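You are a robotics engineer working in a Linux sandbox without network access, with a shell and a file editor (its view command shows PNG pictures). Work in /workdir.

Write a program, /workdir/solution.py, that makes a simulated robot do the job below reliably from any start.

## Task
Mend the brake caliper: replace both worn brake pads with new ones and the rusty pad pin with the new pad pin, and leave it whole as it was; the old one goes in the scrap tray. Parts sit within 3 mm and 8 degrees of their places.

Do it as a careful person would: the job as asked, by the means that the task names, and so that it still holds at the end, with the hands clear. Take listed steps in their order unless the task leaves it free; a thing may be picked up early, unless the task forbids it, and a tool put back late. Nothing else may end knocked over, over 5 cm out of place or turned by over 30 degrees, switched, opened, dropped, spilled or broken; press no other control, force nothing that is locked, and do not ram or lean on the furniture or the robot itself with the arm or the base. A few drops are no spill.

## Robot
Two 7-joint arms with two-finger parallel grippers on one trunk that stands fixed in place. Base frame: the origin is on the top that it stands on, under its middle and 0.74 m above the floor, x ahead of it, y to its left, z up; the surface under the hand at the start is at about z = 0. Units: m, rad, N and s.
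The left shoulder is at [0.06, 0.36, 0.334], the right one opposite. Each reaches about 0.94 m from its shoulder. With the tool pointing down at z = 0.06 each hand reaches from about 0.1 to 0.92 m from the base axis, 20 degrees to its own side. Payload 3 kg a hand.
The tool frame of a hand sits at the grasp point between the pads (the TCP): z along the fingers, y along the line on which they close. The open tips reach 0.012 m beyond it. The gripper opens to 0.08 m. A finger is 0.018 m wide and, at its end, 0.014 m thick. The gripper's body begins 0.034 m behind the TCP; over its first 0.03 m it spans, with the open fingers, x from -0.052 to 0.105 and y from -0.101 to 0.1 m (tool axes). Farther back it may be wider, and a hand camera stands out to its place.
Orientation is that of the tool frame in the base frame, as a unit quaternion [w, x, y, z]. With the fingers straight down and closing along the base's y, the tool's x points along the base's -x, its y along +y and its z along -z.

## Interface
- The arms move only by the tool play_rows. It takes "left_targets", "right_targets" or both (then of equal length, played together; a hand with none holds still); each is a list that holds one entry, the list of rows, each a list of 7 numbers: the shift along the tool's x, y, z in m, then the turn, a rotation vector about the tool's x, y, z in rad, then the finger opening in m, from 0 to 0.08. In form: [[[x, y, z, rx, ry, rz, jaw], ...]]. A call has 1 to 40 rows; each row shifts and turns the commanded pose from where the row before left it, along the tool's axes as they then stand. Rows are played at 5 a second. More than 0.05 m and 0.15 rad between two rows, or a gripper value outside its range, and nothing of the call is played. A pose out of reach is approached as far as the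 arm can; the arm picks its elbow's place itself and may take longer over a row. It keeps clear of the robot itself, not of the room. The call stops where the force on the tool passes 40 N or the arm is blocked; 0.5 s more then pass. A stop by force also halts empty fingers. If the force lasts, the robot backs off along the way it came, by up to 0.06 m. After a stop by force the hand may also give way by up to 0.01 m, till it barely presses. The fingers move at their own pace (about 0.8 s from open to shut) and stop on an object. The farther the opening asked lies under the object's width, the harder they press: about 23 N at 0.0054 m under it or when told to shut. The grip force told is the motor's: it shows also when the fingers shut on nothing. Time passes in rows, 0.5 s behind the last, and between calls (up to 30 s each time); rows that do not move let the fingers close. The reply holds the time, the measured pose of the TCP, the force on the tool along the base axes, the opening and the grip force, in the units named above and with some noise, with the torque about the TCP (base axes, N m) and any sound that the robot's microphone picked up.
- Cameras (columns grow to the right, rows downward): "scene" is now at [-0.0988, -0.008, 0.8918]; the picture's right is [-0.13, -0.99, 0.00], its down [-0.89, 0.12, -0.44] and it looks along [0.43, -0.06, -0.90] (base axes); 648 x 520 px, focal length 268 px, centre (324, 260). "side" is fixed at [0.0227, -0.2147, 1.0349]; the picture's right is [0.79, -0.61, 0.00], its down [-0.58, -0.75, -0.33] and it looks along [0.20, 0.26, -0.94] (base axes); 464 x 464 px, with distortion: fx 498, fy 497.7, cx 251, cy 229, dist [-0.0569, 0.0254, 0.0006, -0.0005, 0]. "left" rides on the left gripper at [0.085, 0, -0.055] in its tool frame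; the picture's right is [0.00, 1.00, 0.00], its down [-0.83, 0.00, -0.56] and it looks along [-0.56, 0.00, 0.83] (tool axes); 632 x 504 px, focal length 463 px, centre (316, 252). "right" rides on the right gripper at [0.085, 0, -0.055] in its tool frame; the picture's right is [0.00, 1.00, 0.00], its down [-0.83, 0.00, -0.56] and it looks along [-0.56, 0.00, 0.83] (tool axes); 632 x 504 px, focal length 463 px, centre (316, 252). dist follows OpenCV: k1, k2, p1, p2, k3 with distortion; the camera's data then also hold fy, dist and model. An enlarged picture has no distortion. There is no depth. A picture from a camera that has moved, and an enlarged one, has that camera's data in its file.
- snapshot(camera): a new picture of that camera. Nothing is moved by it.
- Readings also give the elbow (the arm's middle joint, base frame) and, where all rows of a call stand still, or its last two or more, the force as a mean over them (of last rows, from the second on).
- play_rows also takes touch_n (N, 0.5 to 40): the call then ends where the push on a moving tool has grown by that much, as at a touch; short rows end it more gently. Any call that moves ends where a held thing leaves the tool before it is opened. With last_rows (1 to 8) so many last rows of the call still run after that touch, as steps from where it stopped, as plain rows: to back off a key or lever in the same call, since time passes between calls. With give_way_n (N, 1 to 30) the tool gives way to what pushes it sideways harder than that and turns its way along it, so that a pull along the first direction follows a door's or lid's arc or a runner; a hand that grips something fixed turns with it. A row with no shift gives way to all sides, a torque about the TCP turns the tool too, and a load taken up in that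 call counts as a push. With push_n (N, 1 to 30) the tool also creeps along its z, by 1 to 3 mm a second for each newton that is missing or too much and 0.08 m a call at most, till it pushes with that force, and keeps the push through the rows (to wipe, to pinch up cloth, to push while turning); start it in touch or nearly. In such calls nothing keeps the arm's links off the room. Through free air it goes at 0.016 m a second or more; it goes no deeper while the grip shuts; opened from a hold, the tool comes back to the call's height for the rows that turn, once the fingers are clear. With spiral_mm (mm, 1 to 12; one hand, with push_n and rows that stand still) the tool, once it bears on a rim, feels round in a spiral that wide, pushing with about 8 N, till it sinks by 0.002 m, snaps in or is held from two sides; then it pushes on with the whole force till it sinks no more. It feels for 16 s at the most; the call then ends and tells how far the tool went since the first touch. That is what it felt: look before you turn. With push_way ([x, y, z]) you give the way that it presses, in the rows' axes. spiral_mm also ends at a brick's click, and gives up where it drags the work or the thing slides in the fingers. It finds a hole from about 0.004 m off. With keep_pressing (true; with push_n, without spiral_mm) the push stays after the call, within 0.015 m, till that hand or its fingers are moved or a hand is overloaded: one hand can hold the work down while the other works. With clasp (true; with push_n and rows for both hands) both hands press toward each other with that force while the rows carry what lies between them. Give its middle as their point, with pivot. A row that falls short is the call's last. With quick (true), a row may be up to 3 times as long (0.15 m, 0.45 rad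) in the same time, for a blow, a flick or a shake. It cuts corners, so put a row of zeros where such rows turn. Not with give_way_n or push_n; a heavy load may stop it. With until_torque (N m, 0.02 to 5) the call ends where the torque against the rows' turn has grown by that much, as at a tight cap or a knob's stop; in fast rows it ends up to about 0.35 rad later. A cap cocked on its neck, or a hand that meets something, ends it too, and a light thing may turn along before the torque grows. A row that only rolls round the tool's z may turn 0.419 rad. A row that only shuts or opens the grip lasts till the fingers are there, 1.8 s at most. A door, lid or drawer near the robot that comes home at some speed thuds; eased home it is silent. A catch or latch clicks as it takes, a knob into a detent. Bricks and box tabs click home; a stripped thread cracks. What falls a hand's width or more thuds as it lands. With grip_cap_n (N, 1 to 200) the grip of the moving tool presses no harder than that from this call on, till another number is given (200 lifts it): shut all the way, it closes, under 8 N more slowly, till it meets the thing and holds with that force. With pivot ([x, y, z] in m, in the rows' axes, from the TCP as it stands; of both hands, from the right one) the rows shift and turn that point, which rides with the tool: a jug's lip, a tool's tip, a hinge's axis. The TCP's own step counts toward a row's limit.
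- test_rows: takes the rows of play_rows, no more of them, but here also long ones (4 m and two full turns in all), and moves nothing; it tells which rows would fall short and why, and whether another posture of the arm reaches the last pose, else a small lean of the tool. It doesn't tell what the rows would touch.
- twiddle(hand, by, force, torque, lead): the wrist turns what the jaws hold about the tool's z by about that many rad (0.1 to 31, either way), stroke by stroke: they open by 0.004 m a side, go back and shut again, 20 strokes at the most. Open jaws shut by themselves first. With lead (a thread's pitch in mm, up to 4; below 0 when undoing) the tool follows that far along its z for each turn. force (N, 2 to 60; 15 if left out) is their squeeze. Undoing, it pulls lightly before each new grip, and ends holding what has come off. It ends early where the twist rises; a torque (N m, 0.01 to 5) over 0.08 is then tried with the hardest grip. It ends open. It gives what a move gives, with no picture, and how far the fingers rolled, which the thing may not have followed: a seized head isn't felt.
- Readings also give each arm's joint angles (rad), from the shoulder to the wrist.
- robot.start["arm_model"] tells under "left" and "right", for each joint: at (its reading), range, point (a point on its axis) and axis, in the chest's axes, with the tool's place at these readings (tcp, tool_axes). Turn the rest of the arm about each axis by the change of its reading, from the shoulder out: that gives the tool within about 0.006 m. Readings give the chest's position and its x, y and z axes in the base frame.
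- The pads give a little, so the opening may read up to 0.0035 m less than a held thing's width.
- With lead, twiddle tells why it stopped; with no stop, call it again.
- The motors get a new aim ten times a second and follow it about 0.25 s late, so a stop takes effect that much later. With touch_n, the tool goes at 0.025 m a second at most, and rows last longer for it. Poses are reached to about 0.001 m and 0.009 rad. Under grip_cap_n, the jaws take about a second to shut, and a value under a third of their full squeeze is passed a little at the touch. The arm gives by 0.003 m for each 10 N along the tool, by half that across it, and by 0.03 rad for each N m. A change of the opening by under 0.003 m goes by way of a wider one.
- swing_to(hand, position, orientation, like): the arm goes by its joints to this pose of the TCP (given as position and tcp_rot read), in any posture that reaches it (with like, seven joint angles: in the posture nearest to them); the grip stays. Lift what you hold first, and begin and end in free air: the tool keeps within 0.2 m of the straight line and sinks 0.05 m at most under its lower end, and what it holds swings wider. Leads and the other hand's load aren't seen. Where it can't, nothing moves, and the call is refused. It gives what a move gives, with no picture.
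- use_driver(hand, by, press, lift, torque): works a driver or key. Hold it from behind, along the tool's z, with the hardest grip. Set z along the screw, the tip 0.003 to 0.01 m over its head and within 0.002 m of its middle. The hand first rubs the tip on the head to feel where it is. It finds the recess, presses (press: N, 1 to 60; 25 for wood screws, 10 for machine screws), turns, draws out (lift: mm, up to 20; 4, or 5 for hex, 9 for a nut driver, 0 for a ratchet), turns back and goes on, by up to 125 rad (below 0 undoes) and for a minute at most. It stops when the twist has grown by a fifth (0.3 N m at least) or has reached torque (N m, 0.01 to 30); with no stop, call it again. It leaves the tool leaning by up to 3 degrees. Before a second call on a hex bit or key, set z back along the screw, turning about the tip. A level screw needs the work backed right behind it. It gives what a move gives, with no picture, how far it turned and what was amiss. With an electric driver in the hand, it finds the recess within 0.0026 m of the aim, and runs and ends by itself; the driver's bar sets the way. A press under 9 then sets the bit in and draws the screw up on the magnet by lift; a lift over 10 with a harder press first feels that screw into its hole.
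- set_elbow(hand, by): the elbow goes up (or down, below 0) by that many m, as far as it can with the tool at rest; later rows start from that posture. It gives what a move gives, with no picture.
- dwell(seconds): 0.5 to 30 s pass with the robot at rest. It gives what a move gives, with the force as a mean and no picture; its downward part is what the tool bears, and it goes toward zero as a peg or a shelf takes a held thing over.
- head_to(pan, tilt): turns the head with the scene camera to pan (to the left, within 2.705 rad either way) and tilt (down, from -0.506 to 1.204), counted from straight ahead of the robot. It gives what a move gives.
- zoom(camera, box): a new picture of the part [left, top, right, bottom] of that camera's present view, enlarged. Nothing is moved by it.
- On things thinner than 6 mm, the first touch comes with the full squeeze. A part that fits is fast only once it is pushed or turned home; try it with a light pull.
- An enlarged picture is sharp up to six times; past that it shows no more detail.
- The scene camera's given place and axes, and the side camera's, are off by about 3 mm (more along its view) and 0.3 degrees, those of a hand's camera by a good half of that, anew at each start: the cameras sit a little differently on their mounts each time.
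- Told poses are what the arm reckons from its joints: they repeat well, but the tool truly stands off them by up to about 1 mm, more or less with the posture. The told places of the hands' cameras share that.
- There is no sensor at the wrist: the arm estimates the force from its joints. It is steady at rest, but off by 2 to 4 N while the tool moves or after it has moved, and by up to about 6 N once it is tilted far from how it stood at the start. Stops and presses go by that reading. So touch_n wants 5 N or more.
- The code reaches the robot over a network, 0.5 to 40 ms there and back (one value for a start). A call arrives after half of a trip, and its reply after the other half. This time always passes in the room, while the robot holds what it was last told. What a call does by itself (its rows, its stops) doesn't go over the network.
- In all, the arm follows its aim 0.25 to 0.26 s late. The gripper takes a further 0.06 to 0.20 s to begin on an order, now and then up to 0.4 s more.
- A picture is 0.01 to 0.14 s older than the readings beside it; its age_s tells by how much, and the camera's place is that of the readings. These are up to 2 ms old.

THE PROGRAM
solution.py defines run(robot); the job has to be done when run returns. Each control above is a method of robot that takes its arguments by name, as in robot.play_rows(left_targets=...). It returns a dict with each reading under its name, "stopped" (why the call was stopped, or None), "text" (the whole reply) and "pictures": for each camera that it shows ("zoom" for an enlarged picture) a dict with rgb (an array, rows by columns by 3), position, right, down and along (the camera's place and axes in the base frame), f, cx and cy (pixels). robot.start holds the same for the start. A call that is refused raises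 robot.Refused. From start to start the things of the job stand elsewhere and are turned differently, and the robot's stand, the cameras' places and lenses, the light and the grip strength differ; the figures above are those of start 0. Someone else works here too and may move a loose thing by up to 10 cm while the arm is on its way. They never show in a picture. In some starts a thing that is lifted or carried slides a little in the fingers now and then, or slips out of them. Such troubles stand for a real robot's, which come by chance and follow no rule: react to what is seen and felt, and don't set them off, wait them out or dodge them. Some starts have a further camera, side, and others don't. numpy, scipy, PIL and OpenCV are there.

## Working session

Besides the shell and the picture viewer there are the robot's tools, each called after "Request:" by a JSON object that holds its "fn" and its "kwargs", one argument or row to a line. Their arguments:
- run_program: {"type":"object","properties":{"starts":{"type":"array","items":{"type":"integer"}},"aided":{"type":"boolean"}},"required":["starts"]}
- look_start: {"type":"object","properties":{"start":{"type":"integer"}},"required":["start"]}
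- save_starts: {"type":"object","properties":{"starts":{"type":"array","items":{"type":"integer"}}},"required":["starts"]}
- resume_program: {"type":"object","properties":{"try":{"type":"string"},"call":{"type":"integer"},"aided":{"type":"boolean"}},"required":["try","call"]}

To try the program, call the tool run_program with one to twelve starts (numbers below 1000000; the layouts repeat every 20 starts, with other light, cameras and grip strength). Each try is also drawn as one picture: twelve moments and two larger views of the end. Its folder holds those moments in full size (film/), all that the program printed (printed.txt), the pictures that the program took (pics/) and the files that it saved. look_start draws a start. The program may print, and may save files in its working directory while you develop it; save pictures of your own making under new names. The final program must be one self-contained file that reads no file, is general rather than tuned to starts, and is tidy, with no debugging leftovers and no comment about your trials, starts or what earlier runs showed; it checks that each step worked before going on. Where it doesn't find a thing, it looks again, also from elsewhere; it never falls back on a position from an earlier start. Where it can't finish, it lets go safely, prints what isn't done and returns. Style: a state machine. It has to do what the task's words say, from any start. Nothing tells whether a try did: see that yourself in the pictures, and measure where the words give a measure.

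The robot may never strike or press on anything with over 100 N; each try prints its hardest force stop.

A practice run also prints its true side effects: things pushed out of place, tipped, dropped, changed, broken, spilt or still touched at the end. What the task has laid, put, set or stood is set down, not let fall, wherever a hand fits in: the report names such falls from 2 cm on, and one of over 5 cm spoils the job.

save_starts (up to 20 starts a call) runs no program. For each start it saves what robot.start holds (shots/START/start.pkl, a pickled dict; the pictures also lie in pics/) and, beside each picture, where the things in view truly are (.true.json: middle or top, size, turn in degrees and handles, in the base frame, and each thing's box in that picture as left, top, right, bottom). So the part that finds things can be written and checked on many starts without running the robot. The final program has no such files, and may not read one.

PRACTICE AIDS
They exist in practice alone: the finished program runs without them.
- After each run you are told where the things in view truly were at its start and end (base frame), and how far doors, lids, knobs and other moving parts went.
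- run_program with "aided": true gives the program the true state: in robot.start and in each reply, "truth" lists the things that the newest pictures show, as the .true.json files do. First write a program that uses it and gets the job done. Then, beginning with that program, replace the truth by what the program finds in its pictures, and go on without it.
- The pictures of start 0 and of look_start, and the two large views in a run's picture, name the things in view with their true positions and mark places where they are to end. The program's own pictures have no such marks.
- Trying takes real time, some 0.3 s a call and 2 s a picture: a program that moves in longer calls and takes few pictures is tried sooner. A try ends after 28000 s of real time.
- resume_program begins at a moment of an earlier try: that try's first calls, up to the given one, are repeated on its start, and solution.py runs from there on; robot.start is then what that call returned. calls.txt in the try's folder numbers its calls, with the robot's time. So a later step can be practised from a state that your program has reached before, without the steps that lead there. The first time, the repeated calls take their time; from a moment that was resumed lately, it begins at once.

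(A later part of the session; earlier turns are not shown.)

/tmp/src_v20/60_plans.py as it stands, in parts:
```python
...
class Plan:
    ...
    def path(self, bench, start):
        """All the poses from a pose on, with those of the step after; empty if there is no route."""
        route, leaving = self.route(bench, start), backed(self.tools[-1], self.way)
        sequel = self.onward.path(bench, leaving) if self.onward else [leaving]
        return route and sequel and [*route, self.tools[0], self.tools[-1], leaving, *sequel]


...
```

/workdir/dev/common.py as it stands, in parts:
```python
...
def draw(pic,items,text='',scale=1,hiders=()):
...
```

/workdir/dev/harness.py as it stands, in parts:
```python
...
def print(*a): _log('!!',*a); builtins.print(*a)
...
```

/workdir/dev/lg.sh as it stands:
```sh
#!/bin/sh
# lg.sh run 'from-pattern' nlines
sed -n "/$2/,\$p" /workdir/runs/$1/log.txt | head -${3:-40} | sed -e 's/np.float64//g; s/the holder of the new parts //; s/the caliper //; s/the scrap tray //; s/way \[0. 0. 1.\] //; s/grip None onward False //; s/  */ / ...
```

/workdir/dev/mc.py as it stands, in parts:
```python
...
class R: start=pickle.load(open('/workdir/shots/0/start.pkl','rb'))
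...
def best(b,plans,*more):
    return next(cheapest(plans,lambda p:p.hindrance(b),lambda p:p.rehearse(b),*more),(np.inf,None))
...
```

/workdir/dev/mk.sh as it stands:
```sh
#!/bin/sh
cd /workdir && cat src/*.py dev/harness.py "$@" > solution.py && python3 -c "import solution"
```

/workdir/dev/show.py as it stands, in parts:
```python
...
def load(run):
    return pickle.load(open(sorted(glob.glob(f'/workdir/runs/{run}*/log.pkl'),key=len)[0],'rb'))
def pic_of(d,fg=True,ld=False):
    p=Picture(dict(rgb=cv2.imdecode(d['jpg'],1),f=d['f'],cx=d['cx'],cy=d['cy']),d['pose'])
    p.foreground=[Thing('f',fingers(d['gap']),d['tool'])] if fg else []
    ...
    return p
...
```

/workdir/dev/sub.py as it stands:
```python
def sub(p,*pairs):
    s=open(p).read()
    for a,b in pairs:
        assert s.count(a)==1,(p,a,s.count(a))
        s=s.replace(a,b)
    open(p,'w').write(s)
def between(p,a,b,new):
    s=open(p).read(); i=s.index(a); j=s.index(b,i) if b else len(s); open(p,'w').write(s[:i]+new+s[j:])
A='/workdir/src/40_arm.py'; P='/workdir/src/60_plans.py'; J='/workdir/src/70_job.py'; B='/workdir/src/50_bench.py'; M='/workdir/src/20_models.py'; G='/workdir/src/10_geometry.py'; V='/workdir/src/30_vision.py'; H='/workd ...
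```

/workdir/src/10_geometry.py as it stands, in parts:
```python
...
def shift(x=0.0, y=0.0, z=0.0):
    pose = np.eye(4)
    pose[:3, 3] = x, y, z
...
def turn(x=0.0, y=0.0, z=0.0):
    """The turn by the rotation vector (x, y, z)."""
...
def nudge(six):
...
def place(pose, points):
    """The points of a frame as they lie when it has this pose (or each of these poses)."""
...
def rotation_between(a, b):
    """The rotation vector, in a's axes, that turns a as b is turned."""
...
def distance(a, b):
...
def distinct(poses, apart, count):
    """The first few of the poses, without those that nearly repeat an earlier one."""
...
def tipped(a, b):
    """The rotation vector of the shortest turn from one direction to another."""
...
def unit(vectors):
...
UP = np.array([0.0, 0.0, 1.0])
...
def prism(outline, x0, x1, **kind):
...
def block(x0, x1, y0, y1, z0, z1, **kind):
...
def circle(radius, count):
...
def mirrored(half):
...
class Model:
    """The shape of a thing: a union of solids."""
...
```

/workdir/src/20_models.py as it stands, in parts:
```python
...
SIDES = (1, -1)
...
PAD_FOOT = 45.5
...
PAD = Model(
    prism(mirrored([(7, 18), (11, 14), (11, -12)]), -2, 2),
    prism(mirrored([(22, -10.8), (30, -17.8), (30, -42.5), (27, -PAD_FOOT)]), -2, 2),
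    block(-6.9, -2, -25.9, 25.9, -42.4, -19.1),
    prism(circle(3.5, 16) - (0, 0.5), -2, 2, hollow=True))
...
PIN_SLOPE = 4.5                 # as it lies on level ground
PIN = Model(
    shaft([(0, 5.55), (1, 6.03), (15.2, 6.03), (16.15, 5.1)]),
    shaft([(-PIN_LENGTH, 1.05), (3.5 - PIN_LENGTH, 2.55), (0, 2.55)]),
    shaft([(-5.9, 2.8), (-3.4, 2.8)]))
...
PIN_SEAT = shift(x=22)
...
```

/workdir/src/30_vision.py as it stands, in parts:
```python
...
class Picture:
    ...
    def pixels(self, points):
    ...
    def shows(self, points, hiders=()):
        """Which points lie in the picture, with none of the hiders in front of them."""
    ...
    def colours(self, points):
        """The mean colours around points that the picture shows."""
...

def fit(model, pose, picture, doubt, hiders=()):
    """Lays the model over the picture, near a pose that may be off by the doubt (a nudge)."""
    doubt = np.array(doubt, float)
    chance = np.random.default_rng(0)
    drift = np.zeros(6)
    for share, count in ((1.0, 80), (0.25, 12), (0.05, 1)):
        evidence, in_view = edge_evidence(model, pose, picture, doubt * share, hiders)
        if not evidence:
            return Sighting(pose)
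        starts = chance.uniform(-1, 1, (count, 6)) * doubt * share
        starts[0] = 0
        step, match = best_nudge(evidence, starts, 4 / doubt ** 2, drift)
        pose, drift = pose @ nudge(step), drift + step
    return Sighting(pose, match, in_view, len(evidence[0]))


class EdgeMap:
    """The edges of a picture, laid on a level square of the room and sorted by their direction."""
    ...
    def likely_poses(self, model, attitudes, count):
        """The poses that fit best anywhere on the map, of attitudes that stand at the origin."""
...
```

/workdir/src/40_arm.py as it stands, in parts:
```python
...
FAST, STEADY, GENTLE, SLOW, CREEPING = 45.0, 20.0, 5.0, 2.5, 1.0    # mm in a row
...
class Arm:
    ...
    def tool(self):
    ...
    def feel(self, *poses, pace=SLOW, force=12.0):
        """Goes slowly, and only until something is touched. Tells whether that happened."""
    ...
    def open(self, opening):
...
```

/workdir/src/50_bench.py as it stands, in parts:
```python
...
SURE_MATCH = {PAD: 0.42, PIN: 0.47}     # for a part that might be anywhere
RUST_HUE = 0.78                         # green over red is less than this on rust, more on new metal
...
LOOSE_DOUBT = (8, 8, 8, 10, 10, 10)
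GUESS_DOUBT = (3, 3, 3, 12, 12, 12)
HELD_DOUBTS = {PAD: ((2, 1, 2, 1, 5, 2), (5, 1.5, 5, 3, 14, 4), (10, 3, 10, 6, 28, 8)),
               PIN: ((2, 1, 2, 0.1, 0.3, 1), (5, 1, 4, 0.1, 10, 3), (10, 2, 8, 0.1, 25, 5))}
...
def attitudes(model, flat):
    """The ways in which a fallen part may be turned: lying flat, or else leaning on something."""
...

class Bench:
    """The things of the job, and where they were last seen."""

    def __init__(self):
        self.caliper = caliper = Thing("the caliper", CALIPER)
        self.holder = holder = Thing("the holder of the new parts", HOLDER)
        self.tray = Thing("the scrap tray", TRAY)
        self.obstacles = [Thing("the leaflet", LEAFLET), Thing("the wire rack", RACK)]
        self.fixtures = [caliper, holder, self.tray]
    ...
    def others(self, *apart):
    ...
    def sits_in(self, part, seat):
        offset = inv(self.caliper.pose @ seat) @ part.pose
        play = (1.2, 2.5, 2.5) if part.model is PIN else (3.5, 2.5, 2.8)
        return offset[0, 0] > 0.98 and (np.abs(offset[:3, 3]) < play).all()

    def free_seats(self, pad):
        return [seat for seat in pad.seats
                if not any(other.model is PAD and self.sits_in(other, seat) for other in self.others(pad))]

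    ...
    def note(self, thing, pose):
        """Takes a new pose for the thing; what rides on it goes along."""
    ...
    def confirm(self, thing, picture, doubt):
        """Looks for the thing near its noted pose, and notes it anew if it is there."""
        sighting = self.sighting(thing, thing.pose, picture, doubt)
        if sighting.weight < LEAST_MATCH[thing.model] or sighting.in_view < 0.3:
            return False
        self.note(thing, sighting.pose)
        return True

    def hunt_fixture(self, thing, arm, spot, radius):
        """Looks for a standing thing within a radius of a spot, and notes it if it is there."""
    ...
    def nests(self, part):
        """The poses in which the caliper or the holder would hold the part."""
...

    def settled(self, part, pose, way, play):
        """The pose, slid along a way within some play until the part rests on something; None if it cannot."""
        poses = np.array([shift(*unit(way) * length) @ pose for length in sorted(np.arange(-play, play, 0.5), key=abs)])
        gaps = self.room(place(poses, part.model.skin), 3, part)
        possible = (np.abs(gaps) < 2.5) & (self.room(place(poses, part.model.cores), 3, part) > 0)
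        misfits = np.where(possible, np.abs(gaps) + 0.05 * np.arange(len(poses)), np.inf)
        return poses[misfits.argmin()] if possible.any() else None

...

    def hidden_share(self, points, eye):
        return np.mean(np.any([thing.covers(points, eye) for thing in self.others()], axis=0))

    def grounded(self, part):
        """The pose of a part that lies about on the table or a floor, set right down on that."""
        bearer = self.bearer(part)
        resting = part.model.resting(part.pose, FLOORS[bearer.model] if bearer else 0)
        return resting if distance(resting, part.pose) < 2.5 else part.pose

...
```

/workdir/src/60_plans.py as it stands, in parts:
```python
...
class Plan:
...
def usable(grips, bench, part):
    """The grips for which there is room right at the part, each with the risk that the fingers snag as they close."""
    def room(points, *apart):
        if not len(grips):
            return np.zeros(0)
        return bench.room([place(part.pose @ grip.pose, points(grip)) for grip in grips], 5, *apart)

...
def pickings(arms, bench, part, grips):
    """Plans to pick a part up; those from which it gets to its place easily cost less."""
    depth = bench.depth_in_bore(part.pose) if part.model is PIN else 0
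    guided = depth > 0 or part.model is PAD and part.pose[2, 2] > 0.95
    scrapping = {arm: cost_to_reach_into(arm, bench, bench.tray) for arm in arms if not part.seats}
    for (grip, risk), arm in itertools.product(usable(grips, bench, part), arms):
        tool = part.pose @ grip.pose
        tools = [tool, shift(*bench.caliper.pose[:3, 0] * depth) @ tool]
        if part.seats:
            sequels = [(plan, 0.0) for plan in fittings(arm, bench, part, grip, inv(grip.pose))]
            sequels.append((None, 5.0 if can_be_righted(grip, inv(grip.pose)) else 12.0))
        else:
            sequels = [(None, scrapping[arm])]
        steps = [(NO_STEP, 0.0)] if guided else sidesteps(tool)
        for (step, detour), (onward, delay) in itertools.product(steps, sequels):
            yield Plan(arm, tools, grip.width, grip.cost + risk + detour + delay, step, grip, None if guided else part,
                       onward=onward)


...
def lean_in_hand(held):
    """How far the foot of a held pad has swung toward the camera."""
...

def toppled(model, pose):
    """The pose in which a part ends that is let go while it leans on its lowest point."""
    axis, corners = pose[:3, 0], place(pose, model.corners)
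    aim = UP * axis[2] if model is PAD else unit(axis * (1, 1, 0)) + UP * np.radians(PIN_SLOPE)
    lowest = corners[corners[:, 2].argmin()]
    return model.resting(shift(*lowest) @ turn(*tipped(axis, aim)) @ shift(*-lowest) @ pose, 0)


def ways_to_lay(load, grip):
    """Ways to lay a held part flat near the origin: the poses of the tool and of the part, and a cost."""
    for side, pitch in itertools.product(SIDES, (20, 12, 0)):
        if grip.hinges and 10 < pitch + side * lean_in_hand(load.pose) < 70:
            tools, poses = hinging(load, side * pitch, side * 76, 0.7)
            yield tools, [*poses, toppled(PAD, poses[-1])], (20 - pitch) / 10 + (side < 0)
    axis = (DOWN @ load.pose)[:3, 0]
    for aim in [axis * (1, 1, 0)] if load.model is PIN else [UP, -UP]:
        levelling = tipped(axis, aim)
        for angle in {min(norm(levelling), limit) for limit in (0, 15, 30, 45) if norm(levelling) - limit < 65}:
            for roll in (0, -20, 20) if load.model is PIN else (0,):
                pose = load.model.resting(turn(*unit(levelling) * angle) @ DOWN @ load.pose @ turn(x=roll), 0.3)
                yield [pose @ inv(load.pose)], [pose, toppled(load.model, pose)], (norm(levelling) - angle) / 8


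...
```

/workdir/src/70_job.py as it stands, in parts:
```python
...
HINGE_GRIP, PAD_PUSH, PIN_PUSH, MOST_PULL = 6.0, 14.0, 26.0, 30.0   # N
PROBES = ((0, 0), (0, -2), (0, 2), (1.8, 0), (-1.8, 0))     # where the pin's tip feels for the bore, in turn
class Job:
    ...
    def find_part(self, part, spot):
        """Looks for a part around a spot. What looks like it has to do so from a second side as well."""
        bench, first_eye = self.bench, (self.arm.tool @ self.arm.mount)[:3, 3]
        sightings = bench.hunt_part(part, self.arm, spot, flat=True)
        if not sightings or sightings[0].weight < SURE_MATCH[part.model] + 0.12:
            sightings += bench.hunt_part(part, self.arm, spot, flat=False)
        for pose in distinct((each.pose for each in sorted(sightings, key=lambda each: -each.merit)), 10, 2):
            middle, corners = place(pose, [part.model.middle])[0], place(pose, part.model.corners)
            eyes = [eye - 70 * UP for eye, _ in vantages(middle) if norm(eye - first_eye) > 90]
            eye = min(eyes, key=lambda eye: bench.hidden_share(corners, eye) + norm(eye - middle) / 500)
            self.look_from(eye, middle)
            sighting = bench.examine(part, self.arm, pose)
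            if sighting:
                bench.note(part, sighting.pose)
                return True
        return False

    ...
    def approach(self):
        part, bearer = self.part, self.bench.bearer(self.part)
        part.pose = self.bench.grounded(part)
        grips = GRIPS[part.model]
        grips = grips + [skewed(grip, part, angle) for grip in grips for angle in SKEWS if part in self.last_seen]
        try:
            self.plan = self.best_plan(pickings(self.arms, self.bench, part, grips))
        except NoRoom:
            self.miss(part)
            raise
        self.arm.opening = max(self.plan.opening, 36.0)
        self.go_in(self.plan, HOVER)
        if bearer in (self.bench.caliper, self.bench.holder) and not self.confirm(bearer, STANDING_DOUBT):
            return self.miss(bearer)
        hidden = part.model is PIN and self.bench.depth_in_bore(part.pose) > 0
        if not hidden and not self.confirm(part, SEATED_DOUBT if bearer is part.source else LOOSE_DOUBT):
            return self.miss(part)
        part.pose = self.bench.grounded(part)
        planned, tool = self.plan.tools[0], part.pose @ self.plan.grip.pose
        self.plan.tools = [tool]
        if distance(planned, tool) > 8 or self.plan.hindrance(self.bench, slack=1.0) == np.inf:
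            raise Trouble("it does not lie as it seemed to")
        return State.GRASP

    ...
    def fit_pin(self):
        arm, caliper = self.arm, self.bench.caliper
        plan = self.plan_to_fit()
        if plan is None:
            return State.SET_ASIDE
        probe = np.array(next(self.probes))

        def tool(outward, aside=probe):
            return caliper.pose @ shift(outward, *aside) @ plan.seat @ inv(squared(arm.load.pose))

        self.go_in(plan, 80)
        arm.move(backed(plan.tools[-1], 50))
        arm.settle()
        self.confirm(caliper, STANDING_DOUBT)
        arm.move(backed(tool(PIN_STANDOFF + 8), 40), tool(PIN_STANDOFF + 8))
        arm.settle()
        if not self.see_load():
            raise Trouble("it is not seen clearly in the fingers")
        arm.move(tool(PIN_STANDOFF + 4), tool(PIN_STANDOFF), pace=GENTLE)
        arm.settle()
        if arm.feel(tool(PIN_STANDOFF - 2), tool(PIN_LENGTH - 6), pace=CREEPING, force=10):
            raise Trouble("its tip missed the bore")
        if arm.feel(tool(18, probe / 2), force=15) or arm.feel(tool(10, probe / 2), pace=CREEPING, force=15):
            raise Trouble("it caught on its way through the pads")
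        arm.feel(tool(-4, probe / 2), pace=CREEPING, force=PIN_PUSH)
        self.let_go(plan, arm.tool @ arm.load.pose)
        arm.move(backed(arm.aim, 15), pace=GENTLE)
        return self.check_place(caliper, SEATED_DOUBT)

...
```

```bash
cd /workdir && python3 - <<'E'
import sys; sys.path.insert(0,'dev')
from sub import *
sub(B,('''class Bench:''','''def levelled(model, pose, pivot):
    """The pose, turned about a point into the nearest one in which a part lies flat."""
    axis = pose[:3, 0]
    aim = UP * axis[2] if model is PAD else unit(axis * (1, 1, 0)) + UP * np.radians(PIN_SLOPE)
    return shift(*pivot) @ turn(*tipped(axis, aim)) @ shift(*-pivot) @ pose


class Bench:'''),
('play = (1.2, 2.5, 2.5) if part.model is PIN else (3.5, 2.5, 2.8)','play = (1.5, 4, 6) if part.model is PIN else (4, 4, 4.5)'),
('''        self.note(thing, sighting.pose)
        return True

    def hunt_fixture''','''        self.note(thing, self.at_rest(thing, sighting.pose, picture) if thing in self.parts else sighting.pose)
        return True

    def hunt_fixture'''))
between(B,'    def settled(','    def hidden_share(','''    def settled(self, part, pose, picture, play):
        """The pose, slid a little along the line of sight until the part rests on something; None if it cannot."""
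        way = unit(picture.pose[:3, 3] - place(pose, [part.model.middle])[0])
        poses = np.array([shift(*way * length) @ pose for length in sorted(np.arange(-play, play, 0.5), key=abs)])
        gaps = self.room(place(poses, part.model.skin), 3, part)
        possible = (np.abs(gaps) < 2.5) & (self.room(place(poses, part.model.cores), 3, part) > 0)
        misfits = np.where(possible, np.abs(gaps) + 0.05 * np.arange(len(poses)), np.inf)
        return poses[misfits.argmin()] if possible.any() else None

    def at_rest(self, part, pose, picture):
        """The pose in which a part was seen, with the distance and the tilt of a loose one set right."""
        if any(distance(pose, nest) < 7 for nest in self.nests(part)):
            return pose
        flat = levelled(part.model, pose, place(pose, [part.model.middle])[0])
        guesses = [flat, pose] if norm(rotation_between(pose, flat)) < 8 else [pose]
        resting = (self.settled(part, guess, picture, 5) for guess in guesses)
        return next((each for each in resting if each is not None), pose)

    def could_be(self, part, sighting, picture, play):
        """Whether a sighting shows enough, has the part's colour, and is in a pose in which it can lie."""
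        model, pose = part.model, sighting.pose
        marks = place(pose, (model.bodies[0].rings.reshape(-1, 3) + model.cores[0]) / 2)
        marks = marks[picture.shows(marks, self.others(part))]
        if len(marks):
            red, green, _ = picture.colours(marks).T
            if (np.median(green / red) < RUST_HUE) == bool(part.seats):
                return False
        return sighting.in_view > 0.35 and self.settled(part, pose, picture, play) is not None

    def examine(self, part, arm, pose):
        """The sighting of a part near a pose, in an enlarged picture; None if it is not there."""
        picture = arm.picture(place(pose, [part.model.middle])[0], part.model.radius + 12)
        poses = [pose] if part.model is PIN else [pose, pose @ turn(z=180)]
        sightings = [self.sighting(part, each, picture, doubt)
                     for each in poses for doubt in (GUESS_DOUBT, LOOSE_DOUBT)]
        for sighting in best_first(sightings):
            if sighting.weight > SURE_MATCH[part.model] and self.could_be(part, sighting, picture, 8):
                sighting.pose = self.at_rest(part, sighting.pose, picture)
                return sighting
        return None

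    def hunt_part(self, part, arm, spot):
        """Sightings of a part on the table around a spot, on the holder or on the caliper, the best first."""
        model, found = part.model, []
        regions = ((spot + 8 * UP, 230, self.others()), (self.holder.middle, 110, ()),
                   (self.caliper.pose[:3, 3], 90, ()))
        for flat, (middle, radius, known) in itertools.product((True, False), regions):
            picture = arm.picture(middle, radius)
            guesses = [nest for nest in self.nests(part) if flat and not known and norm(nest[:3, 3] - middle) < radius]
            guesses += EdgeMap(picture, middle + 6 * UP, radius, 0.9, known).likely_poses(
                model, [model.resting(attitude, middle[2]) for attitude in attitudes(model, flat)], 14)
            sightings = best_first(self.sighting(part, guess, picture, GUESS_DOUBT) for guess in guesses)
            likely = (each.pose for each in sightings if self.could_be(part, each, picture, 20))
            found += filter(None, (self.examine(part, arm, pose) for pose in distinct(likely, 4, radius // 30)))
            if any(each.weight > SURE_MATCH[model] + 0.12 for each in found):
                break
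        return best_first(found)

''')
between(B,'    def grounded(','    def room(','')
sub(V,('''def fit(model''','''def best_first(sightings):
    return sorted(sightings, key=lambda sighting: -sighting.merit)


def fit(model'''))
sub(J,('''        sightings = bench.hunt_part(part, self.arm, spot, flat=True)
        if not sightings or sightings[0].weight < SURE_MATCH[part.model] + 0.12:
            sightings += bench.hunt_part(part, self.arm, spot, flat=False)
        for pose in distinct((each.pose for each in sorted(sightings, key=lambda each: -each.merit)), 10, 2):
''','''        for pose in distinct((each.pose for each in bench.hunt_part(part, self.arm, spot)), 10, 2):
'''),
('''        part.pose = self.bench.grounded(part)
        grips =''','''        grips ='''),
('''        part.pose = self.bench.grounded(part)
        planned,''','''        planned,'''),
('''        arm.feel(tool(-4, probe / 2), pace=CREEPING, force=PIN_PUSH)
''','''        arm.feel(tool(-4, probe / 2), pace=CREEPING, force=PIN_PUSH)
        self.probes = itertools.cycle(PROBES)
'''))
between(P,'def toppled(','def ways_to_lay(','''def toppled(model, pose):
    """The pose in which a part ends that is let go while it leans on its lowest point."""
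    corners = place(pose, model.corners)
    return model.resting(levelled(model, pose, corners[corners[:, 2].argmin()]), 0)


''')
E
dev/mk.sh
cat > /tmp/t2.py <<'E'
exec(open('/workdir/dev/mc.py').read())
P,F=load('030_start12'); ims=[]
for i in (51,53,54,58):
    d=P[i]; p=pic_of(d); f=[f for f in F if f[1]==[i]]
    print(i,[(round(float(x[6]),2),round(lean_in_hand(inv(d['tool'])@x[3]),1)) for x in f], 'prior',round(lean_in_hand(inv(d['tool'])@f[0][2]),1))
    rng=np.random.default_rng(0); R=[]
    for k in range(40):
        s=fit(PAD,f[0][2]@nudge(rng.uniform(-1,1,6)*(8,1,8,3,25,3)),p,(2,1,2,1,5,2)); R.append(s)
    R.sort(key=lambda s:-s.weight)
    print([(round(float(s.weight),2),round(lean_in_hand(inv(d['tool'])@s.pose),1),(inv(d['tool'])@s.pose)[:3,3].round(1).tolist()) for s in R[:12:3]])
    ims.append(draw(p,[(PAD,R[0].pose)]))
cv2.imwrite('dev/out.png',np.hstack([ims[0],ims[3]]))
E
python3 /tmp/t2.py | sed 's/np.float64//g'; dev/lg.sh 030_start12 'APPROACH the second new pad' 4
```

```text
51 [(0.41, (21.8)), (0.45, (23.1)), (0.45, (23.6))] prior 15.3
[(0.47, (13.1), [0.4, -0.0, 14.4]), (0.41, (22.9), [-3.2, -0.3, 17.0]), (0.41, (24.6), [-4.2, 0.2, 17.7]), (0.4, (23.2), [-3.1, -0.1, 16.6])]
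53 [(0.35, (28.3)), (0.41, (31.6)), (0.41, (31.9))] prior 23.1
[(0.5, (15.9), [0.8, -0.2, 20.0]), (0.41, (21.0), [-0.5, -0.1, 20.7]), (0.4, (23.8), [-2.5, -0.1, 22.5]), (0.39, (13.6), [1.5, -0.3, 18.4])]
54 [(0.45, (23.3)), (0.39, (31.4)), (0.4, (31.7))] prior 31.6
[(0.45, (22.3), [-2.0, 0.1, 21.5]), (0.44, (23.2), [-2.8, -0.4, 22.3]), (0.39, (24.7), [-3.9, -0.4, 23.3]), (0.34, (27.9), [-1.6, -1.2, 16.9])]
58 [(0.45, (21.8)), (0.45, (21.5)), (0.44, (21.6))] prior 23.3
[(0.49, (13.7), [1.1, 0.1, 19.6]), (0.4, (15.5), [0.9, 0.1, 21.8]), (0.38, (31.4), [-6.0, -0.4, 22.4]), (0.37, (31.4), [-5.9, 0.4, 22.2])]
[224s call 182] APPROACH the second new pad
 plan right cost 3.0+0.0 at [284.5 -110.9 71.9] head 56 slant 15 roll 140 strain 0.0 route 0.3 step 0 grip (22.0, (0.0), True) onward True tests 1 cpu 2.5
 confirm HOLDER True w 0.56 m 0.59 v 0.76 pic [49] d [-0.4 -0.3 -0.6 -0. -0.1 0.1] at [249. -117.9 0.2]
 confirm the second new pad PAD True w 0.71 m 0.73 v 0.84 pic [50] d [-0. 0.1 1.2 0. -1. 0.1] at [282.4 -113.4 57.7]
```

View /workdir/dev/out.png

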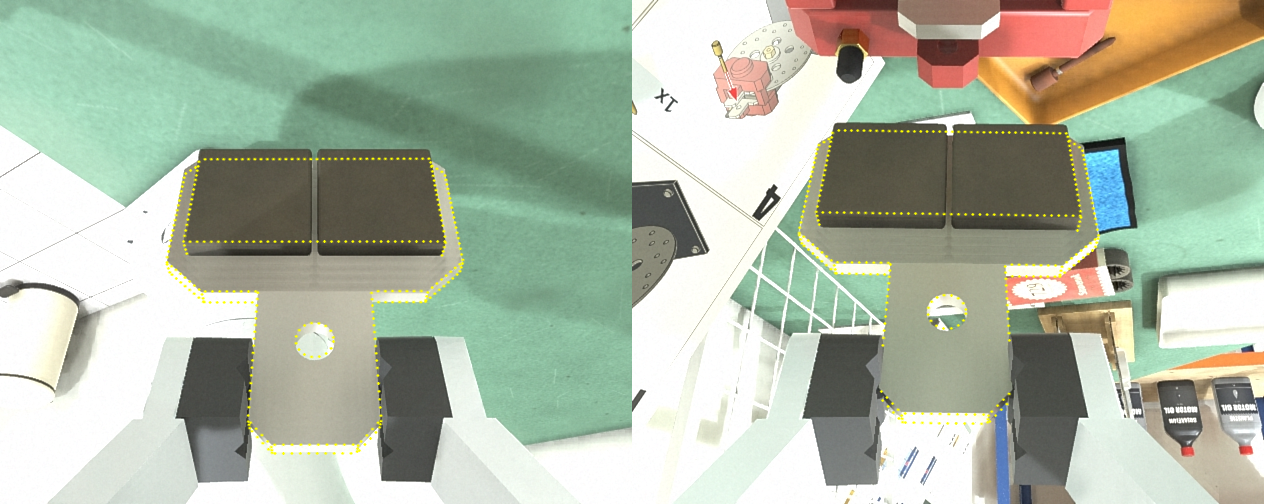

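```bash
cd /workdir && cat > /tmp/t3.py <<'E'
exec(open('/workdir/dev/mc.py').read())
S=[]
for f in sorted(glob.glob('/workdir/runs/0[2-9]*/log.pkl')):
    P,F=pickle.load(open(f,'rb')); best={}
    for x in F:
        if x[0]=='PAD' and len(x[1])==1 and x[6]>best.get(x[1][0],(0,)*7)[6]: best[x[1][0]]=x
    for i,x in best.items():
        d=P[i]; eye=(inv(x[3])@d['pose'])[:3,3]
        if x[6]>0.44 and x[5]>0.9 and eye[0]<-30 and d['f']/norm(eye)>3:
            p=pic_of(d); m=place(x[3],[(-2,7,-7),(-2,-7,-7)])
            if not p.shows(m).all(): continue
            c=p.colours(m).mean(0)
            S.append((f.split('/')[-2],i,c[1]/c[0]>0.78,x[3],d,eye))
pickle.dump(S,open('/tmp/lin.pkl','wb'))
import collections
print(collections.Counter((s[0],bool(s[2]),s[4]['tag']) for s in S if s[2]))
E
python3 /tmp/t3.py
```

```text
Counter({('020_start14', True, 'draw_out'): 6, ('020_start14', True, 'fit_pad'): 6, ('020_start14', True, 'approach'): 5, ('022_start4', True, 'fit_pad'): 4, ('022_start10', True, 'fit_pad'): 3, ('030_start12', True, 'draw_out'): 3, ('022_start10', True, 'draw_out'): 2, ('022_start4', True, 'draw_out'): 2, ('022_start5', True, 'fit_pad'): 2, ('022_start9', True, 'fit_pad'): 2, ('030_start10', True, 'draw_out'): 2, ('030_start10', True, 'fit_pad'): 2, ('030_start12', True, 'fit_pad'): 2, ('020_start1', True, 'draw_out'): 1, ('020_start1', True, 'fit_pad'): 1, ('020_start9', True, 'fit_pad'): 1, ('022_start5', True, 'draw_out'): 1})
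```

```bash
cd /workdir && cat > /tmp/t4.py <<'E'
exec(open('/workdir/dev/mc.py').read())
S=pickle.load(open('/tmp/lin.pkl','rb'))
PLATE=Model(prism(mirrored([(7, 18), (11, 14), (11, -12)]), -2, 2),
    prism(mirrored([(22, -10.8), (30, -17.8), (30, -42.5), (27, -PAD_FOOT)]), -2, 2),
    block(-8, -2, -26.5, 26.5, -44.4, -18.1,rough=True),
    prism(circle(3.5, 16) - (0, 0.5), -2, 2, hollow=True))
ims=[]
pick=[next(s for s in S if s[0]==r and s[4]['tag']==t and s[2]==n) for r,t,n in (('020_start14','approach',True),('030_start10','draw_out',True),('030_start12','draw_out',True),('029_start1','draw_out',False))]
for run,i,new,pose,d,eye in pick:
    p=pic_of(d); s=fit(PLATE,pose,p,(2,1,2,1,4,2))
    print(run,i,eye,s.weight,six(pose,s.pose))
    im=draw(p,[(PAD,s.pose)],f'{run} {i}',2)
    c=(p.pixels(place(s.pose,[(-4,-16,-28)]))[0]*2).astype(int); x0=np.clip(c[0]-280,0,im.shape[1]-560); y0=np.clip(c[1]-230,0,im.shape[0]-460)
    ims.append(im[y0:y0+460,x0:x0+560])
cv2.imwrite('dev/out.png',np.vstack([np.hstack(ims[:2]),np.hstack(ims[2:])]))
E
python3 /tmp/t4.py
```

```text
020_start14 99 [-146.72   -1.     22.69] 0.49482397411180584 [-0.81 -0.06 -0.06  0.14 -3.69 -0.25]
030_start10 39 [-87.77   1.99  76.2 ] 0.7087557064995591 [-0.04  0.    0.06 -0.02 -0.16 -0.11]
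030_start12 43 [-85.69   1.58  71.75] 0.6942856311798096 [-0.02  0.    0.06 -0.01 -0.25 -0.04]
029_start1 23 [-86.75   1.35  72.95] 0.6929211100535606 [ 0.1   0.   -0.06 -0.01 -0.1  -0.13]
```

View /workdir/dev/out.png

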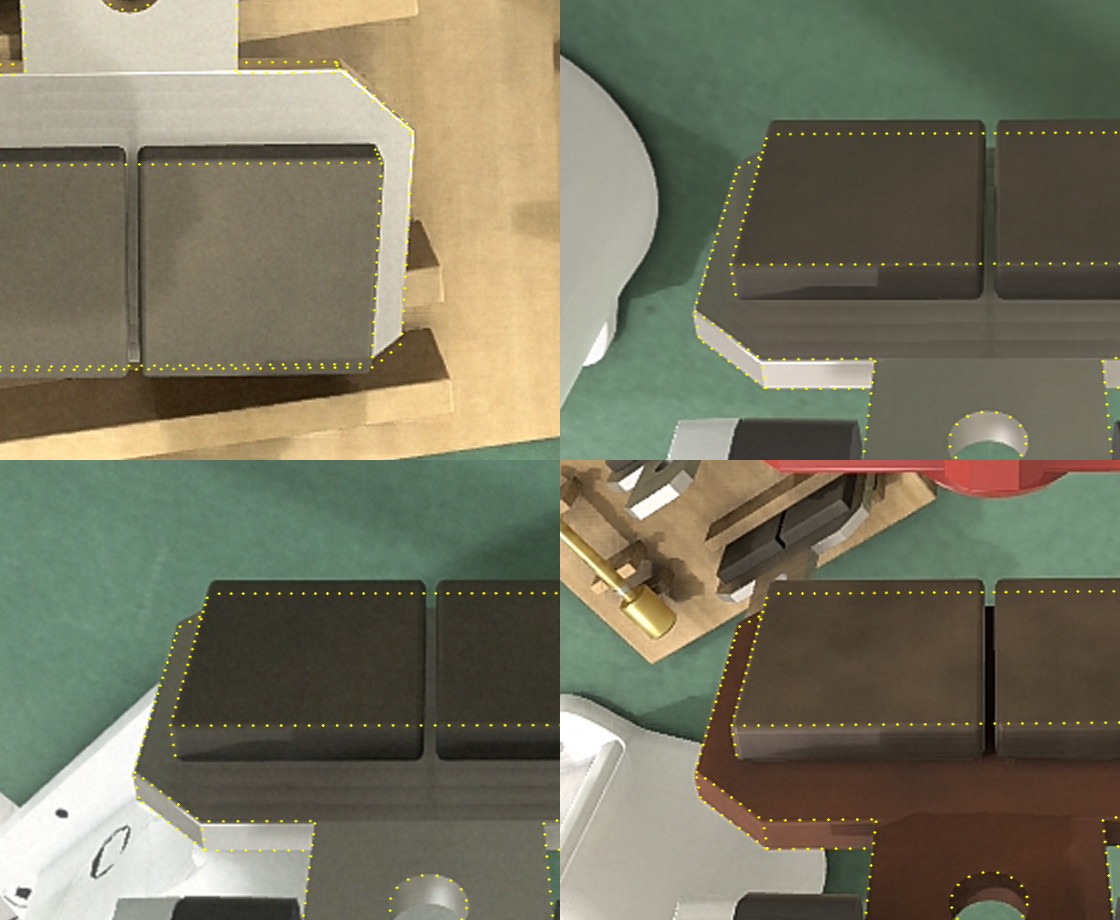

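```bash
cd /workdir && cat > /tmp/t5.py <<'E'
exec(open('/workdir/dev/mc.py').read())
S=pickle.load(open('/tmp/lin.pkl','rb'))
S=[s for s in S if s[4]['tag'] in('draw_out',)][::5]+[s for s in S if s[4]['tag'] in ('approach','inspect','search')][::4]
S=[(pic_of(s[4]),s[3],s[5]) for s in S]; print(len(S),[int(np.degrees(np.arctan2(s[2][2]+20,-s[2][0]))) for s in S])
def model(t,z0,z1,w,g):
    return Model(prism(mirrored([(7, 18), (11, 14), (11, -12)]), -2, 2),
    prism(mirrored([(22, -10.8), (30, -17.8), (30, -42.5), (27, -PAD_FOOT)]), -2, 2),
    *(block(-t, -2.15, s*g, s*w, -z0, -z1) for s in SIDES),
    prism(circle(3.5, 16) - (0, 0.5), -2, 2, hollow=True))
def score(m): return np.mean([fit(m,pose,p,(2,1,2,1,4,2)).match for p,pose,_ in S])
print('old',score(PAD))
x=[6.9,45,19.1,25.9,1.0]; b=score(model(*x)); print(x,b)
for step in (0.4,0.2):
  for k in range(5):
    for sg in (1,-1):
        while True:
            y=list(x); y[k]=round(y[k]+sg*step,2); s=score(model(*y))
            if s>b: x,b=y,s
            else: break
  print(x,b,flush=True)
E
time python3 /tmp/t5.py
```

```text
10 [46, 57, 45, 59, 46, 47, 25, 16, 25, -3]
old 0.53788936
[6.9, 45, 19.1, 25.9, 1.0] 0.59315765
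[6.9, 44.6, 19.1, 25.9, 0.6] 0.6360728
[6.9, 44.8, 19.1, 25.9, 0.6] 0.6379293
real	0m5.468s
user	0m10.287s
sys	0m0.068s
```

```bash
cd /workdir && python3 - <<'E'
import sys; sys.path.insert(0,'dev')
from sub import *
sub(M,('    block(-6.9, -2, -25.9, 25.9, -42.4, -19.1),','    *(block(-6.9, -2.15, s * 0.7, s * 25.9, -44.8, -19.1) for s in SIDES),'))
E
cat > dev/loadeval.py <<'E'
exec(open('/workdir/dev/mc.py').read())
n=0
for f in sorted(glob.glob('/workdir/runs/0[2-9]*/log.pkl')):
    P,F=pickle.load(open(f,'rb'))
    for i,d in enumerate(P):
        fs=[x for x in F if x[1]==[i] and x[0]=='PAD']
        if not fs or not d['load'] or d['tag'] not in('draw_out','fit_pad'): continue
        p=pic_of(d); T=inv(d['tool']); prior=fs[0][2]
        ss=[fit(PAD,prior,p,db) for db in HELD_DOUBTS[PAD]]
        b=max(s.weight for s in ss); s=next(s for s in ss if s.weight>b-0.02)
        ob=max(x[6] for x in fs); o=next(x for x in fs if x[6]>ob-0.02); n+=1
        e=six(o[3],s.pose)
        if np.abs(e).max()>1.5 or s.weight<0.5: print(f.split('/')[-2],i,d['tag'],f'lean prior {lean_in_hand(T@prior):.0f} old {lean_in_hand(T@o[3]):.0f} {o[6]:.2f} new {lean_in_hand(T@s.pose):.0f} {s.weight:.2f}',e.round(1))
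print(n)
E
python3 dev/loadeval.py
```

```text
020_start14 112 draw_out lean prior -105 old -103 0.41 new -97 0.63 [-1.9  0.  -0.   0.1 -5.7  0. ]
020_start14 115 fit_pad lean prior -103 old -100 0.44 new -97 0.66 [-1.3  0.1  0.7 -0.1 -3.8 -0.2]
020_start14 126 draw_out lean prior -90 old -84 0.45 new -82 0.67 [-0.9  0.1  0.8 -0.1 -2.  -0.1]
020_start14 129 fit_pad lean prior -84 old -83 0.49 new -82 0.71 [-0.4  0.   0.3  0.1 -1.5  0.2]
020_start9 307 draw_out lean prior 90 old 90 0.56 new 90 0.49 [-0.1 -0.   0.1  0.  -0.1  0.1]
020_start9 350 draw_out lean prior 90 old 90 0.53 new 90 0.47 [-0.1 -0.   0.2  0.1 -0.2  0.1]
020_start9 388 draw_out lean prior 90 old 90 0.55 new 90 0.49 [-0.1 -0.   0.1  0.1 -0.2 -0. ]
020_start9 409 draw_out lean prior 90 old 90 0.55 new 90 0.48 [-0.1 -0.   0.1  0.1 -0.   0. ]
020_start9 429 draw_out lean prior 90 old 90 0.55 new 90 0.49 [-0.1 -0.   0.2  0.1 -0.2  0.1]
020_start9 451 draw_out lean prior 90 old 90 0.55 new 90 0.49 [-0.2  0.   0.3 -0.  -0.3  0. ]
020_start9 475 draw_out lean prior 90 old 90 0.58 new 90 0.50 [-0.1  0.   0.1  0.   0.   0.1]
020_start9 493 draw_out lean prior 90 old 90 0.58 new 90 0.49 [-0.1 -0.   0.1  0.  -0.   0. ]
022_start5 30 draw_out lean prior -0 old 5 0.47 new -0 0.60 [-1.9  0.  -0.  -0.1 -5.5  0.3]
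030_start12 51 draw_out lean prior 15 old 23 0.45 new 15 0.63 [-3.2  0.4  0.6 -0.9 -7.8 -0.7]
030_start12 53 fit_pad lean prior 23 old 32 0.41 new 15 0.61 [ -6.8   0.6  -1.3  -0.9 -16.7  -1.4]
030_start12 54 draw_out lean prior 32 old 23 0.45 new 15 0.59 [-3.9  0.1  0.7 -0.  -8.6  0. ]
030_start12 58 fit_pad lean prior 23 old 22 0.45 new 14 0.61 [-3.2  0.1  0.6  0.1 -7.4 -0. ]
149
```

```bash
cd /workdir && python3 - <<'E'
import sys; sys.path.insert(0,'dev')
from sub import *
sub(B,('''        if part.seats:
            return any(self.sits_in(part, seat) for seat in part.seats)
''','''        if part.seats:
            return any(self.sits_in(part, seat) for seat in part.seats) or self.hangs_on_pin(part)
'''),
('''    def free_seats(''','''    def hangs_on_pin(self, part):
        pinned = any(other.model is PIN and self.sits_in(other, PIN_SEAT) for other in self.others(part))
        return pinned and part.model is PAD and distance(part.pose, self.caliper.pose) < 15

    def free_seats('''))
E
dev/mk.sh
```

```text
(no output)
```

Request:
{"fn": "run_program", "kwargs": {
  "starts": [14,15,16,17,18,19],
  "aided": true
}}

```text
start 14: the program ran to its end; ended at 392 s after 309 calls; force stops 0; side effects: none; picture: runs/031_start14/film.png
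truly, at the start (base frame, m): new brake pad middle [0.173, -0.075, 0.044], turned -113.0 degrees; new brake pad middle [0.193, -0.029, 0.044], turned -113.0 degrees; new pad pin middle [0.124, -0.029, 0.027], turned 18.0 degrees; worn brake pad middle [0.233, 0.103, 0.168], turned -105.0 degrees; worn brake pad middle [0.237, 0.117, 0.168], turned 75.0 degrees; rusty pad pin middle [0.233, 0.104, 0.181], turned -105.0 degrees; scrap tray top [0.31, 0.263, 0.004], turned -94.0 degrees; brake leaflet middle [0.541, 0.064, 0.133], turned -83.0 degrees
truly, at the end (base frame, m): new brake pad middle [0.233, 0.103, 0.168], turned -105.0 degrees; new brake pad middle [0.236, 0.116, 0.168], turned 75.0 degrees; new pad pin middle [0.233, 0.104, 0.181], turned -15.0 degrees; worn brake pad middle [0.342, 0.235, 0.009], turned -4.0 degrees; worn brake pad middle [0.273, 0.29, 0.012], turned -4.0 degrees; rusty pad pin middle [0.312, 0.298, 0.009], turned -78.0 degrees; scrap tray top [0.31, 0.263, 0.004], turned -94.0 degrees
Done: the new pads and the new pin are in the caliper, the old ones in the scrap tray.

start 15: the program ran to its end; ended at 328 s after 262 calls; force stops 0; side effects: none; picture: runs/031_start15/film.png
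truly, at the start (base frame, m): new brake pad middle [0.209, -0.15, 0.044], turned -97.0 degrees; new brake pad middle [0.215, -0.101, 0.044], turned -97.0 degrees; new pad pin middle [0.15, -0.119, 0.027], turned 33.0 degrees; worn brake pad middle [0.233, 0.003, 0.168], turned -105.0 degrees; worn brake pad middle [0.237, 0.017, 0.168], turned 75.0 degrees; rusty pad pin middle [0.233, 0.004, 0.181], turned -105.0 degrees; scrap tray top [0.207, 0.195, 0.004], turned -58.0 degrees; brake leaflet middle [0.516, 0.008, 0.133], turned -91.0 degrees
truly, at the end (base frame, m): new brake pad middle [0.234, 0.004, 0.168], turned -105.0 degrees; new brake pad middle [0.237, 0.017, 0.168], turned 75.0 degrees; new pad pin middle [0.233, 0.003, 0.181], turned -33.0 degrees; worn brake pad middle [0.251, 0.193, 0.009], turned 31.0 degrees; worn brake pad middle [0.174, 0.175, 0.009], turned 20.0 degrees; rusty pad pin middle [0.188, 0.226, 0.009], turned 76.0 degrees; scrap tray top [0.207, 0.195, 0.004], turned -58.0 degrees
Done: the new pads and the new pin are in the caliper, the old ones in the scrap tray.

start 16: the program ran to its end; ended at 323 s after 262 calls; force stops 0; side effects: none; picture: runs/031_start16/film.png
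truly, at the start (base frame, m): new brake pad middle [0.379, -0.218, 0.044], turned -89.0 degrees; new brake pad middle [0.378, -0.168, 0.044], turned -89.0 degrees; new pad pin middle [0.316, -0.195, 0.027], turned 36.0 degrees; worn brake pad middle [0.283, -0.047, 0.168], turned -105.0 degrees; worn brake pad middle [0.287, -0.033, 0.168], turned 75.0 degrees; rusty pad pin middle [0.283, -0.046, 0.181], turned -105.0 degrees; scrap tray top [0.237, 0.163, 0.004], turned -64.0 degrees; brake leaflet middle [0.596, -0.07, 0.133], turned -85.0 degrees
truly, at the end (base frame, m): new brake pad middle [0.283, -0.047, 0.168], turned -105.0 degrees; new brake pad middle [0.287, -0.033, 0.168], turned 75.0 degrees; new pad pin middle [0.283, -0.046, 0.181], turned -167.0 degrees; worn brake pad middle [0.214, 0.124, 0.009], turned 116.0 degrees; worn brake pad middle [0.282, 0.157, 0.009], turned 21.0 degrees; rusty pad pin middle [0.221, 0.196, 0.009], turned 53.0 degrees; scrap tray top [0.237, 0.163, 0.004], turned -64.0 degrees
Done: the new pads and the new pin are in the caliper, the old ones in the scrap tray.

start 17: the program ran to its end; ended at 410 s after 306 calls; force stops 0; side effects: none; picture: runs/031_start17/film.png
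truly, at the start (base frame, m): new brake pad middle [0.191, -0.144, 0.044], turned -100.0 degrees; new brake pad middle [0.2, -0.095, 0.044], turned -100.0 degrees; new pad pin middle [0.133, -0.11, 0.027], turned 30.0 degrees; worn brake pad middle [0.233, 0.003, 0.168], turned -105.0 degrees; worn brake pad middle [0.237, 0.017, 0.168], turned 75.0 degrees; rusty pad pin middle [0.233, 0.004, 0.181], turned -105.0 degrees; scrap tray top [0.197, 0.201, 0.004], turned -66.0 degrees; brake leaflet middle [0.53, -0.047, 0.133], turned -89.0 degrees
truly, at the end (base frame, m): new brake pad middle [0.234, 0.003, 0.168], turned -105.0 degrees; new brake pad middle [0.237, 0.017, 0.168], turned 75.0 degrees; new pad pin middle [0.233, 0.003, 0.181], turned -49.0 degrees; worn brake pad middle [0.242, 0.193, 0.009], turned 20.0 degrees; worn brake pad middle [0.172, 0.163, 0.009], turned 20.0 degrees; rusty pad pin middle [0.185, 0.234, 0.009], turned -23.0 degrees; scrap tray top [0.197, 0.201, 0.004], turned -66.0 degrees
Done: the new pads and the new pin are in the caliper, the old ones in the scrap tray.

start 18: the program ran to its end; ended at 931 s after 668 calls; force stops 0; side effects: none; picture: runs/031_start18/film.png
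truly, at the start (base frame, m): new brake pad middle [0.269, -0.214, 0.044], turned -112.0 degrees; new brake pad middle [0.288, -0.168, 0.044], turned -112.0 degrees; new pad pin middle [0.219, -0.169, 0.027], turned 13.0 degrees; worn brake pad middle [0.233, 0.003, 0.168], turned -105.0 degrees; worn brake pad middle [0.237, 0.017, 0.168], turned 75.0 degrees; rusty pad pin middle [0.233, 0.004, 0.181], turned -105.0 degrees; scrap tray top [0.166, 0.183, 0.004], turned -90.0 degrees; brake leaflet middle [0.497, -0.055, 0.133], turned -87.0 degrees; pad holder middle [0.255, -0.182, 0.014], turned -112.0 degrees
truly, at the end (base frame, m): new brake pad middle [0.234, 0.003, 0.168], turned -105.0 degrees; new brake pad middle [0.33, 0.21, 0.005], turned 0.0 degrees; new pad pin middle [0.219, -0.168, 0.027], turned -22.0 degrees; worn brake pad middle [0.203, 0.158, 0.009], turned 90.0 degrees; worn brake pad middle [0.127, 0.208, 0.009], turned -89.0 degrees; rusty pad pin middle [0.201, 0.216, 0.009], turned 74.0 degrees; scrap tray top [0.166, 0.183, 0.004], turned -90.0 degrees
DRAW_OUT, the second new pad: it slipped out of the fingers
DRAW_OUT, the second new pad: it slipped out of the fingers
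SET_ASIDE, the second new pad: it has slid in the fingers
GRASP, the second new pad: the fingers did not close on it as they should
SET_ASIDE, the second new pad: it has slid in the fingers
Not done: the second new pad is not in its seat; the new pin is not in its seat.

start 19: the program ran to its end; ended at 330 s after 261 calls; force stops 0; side effects: none; picture: runs/031_start19/film.png
truly, at the start (base frame, m): new brake pad middle [0.377, -0.101, 0.044], turned -86.0 degrees; new brake pad middle [0.374, -0.051, 0.044], turned -86.0 degrees; new pad pin middle [0.313, -0.081, 0.027], turned 43.0 degrees; worn brake pad middle [0.283, 0.053, 0.168], turned -105.0 degrees; worn brake pad middle [0.287, 0.067, 0.168], turned 75.0 degrees; rusty pad pin middle [0.283, 0.054, 0.181], turned -105.0 degrees; scrap tray top [0.308, 0.222, 0.004], turned -112.0 degrees; brake leaflet middle [0.607, 0.023, 0.133], turned -94.0 degrees
truly, at the end (base frame, m): new brake pad middle [0.284, 0.054, 0.168], turned -105.0 degrees; new brake pad middle [0.287, 0.067, 0.168], turned 75.0 degrees; new pad pin middle [0.283, 0.054, 0.181], turned -42.0 degrees; worn brake pad middle [0.351, 0.228, 0.009], turned 67.0 degrees; worn brake pad middle [0.263, 0.212, 0.009], turned 68.0 degrees; rusty pad pin middle [0.32, 0.254, 0.009], turned 84.0 degrees; scrap tray top [0.308, 0.222, 0.004], turned -112.0 degrees
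Done: the new pads and the new pin are in the caliper, the old ones in the scrap tray.
```

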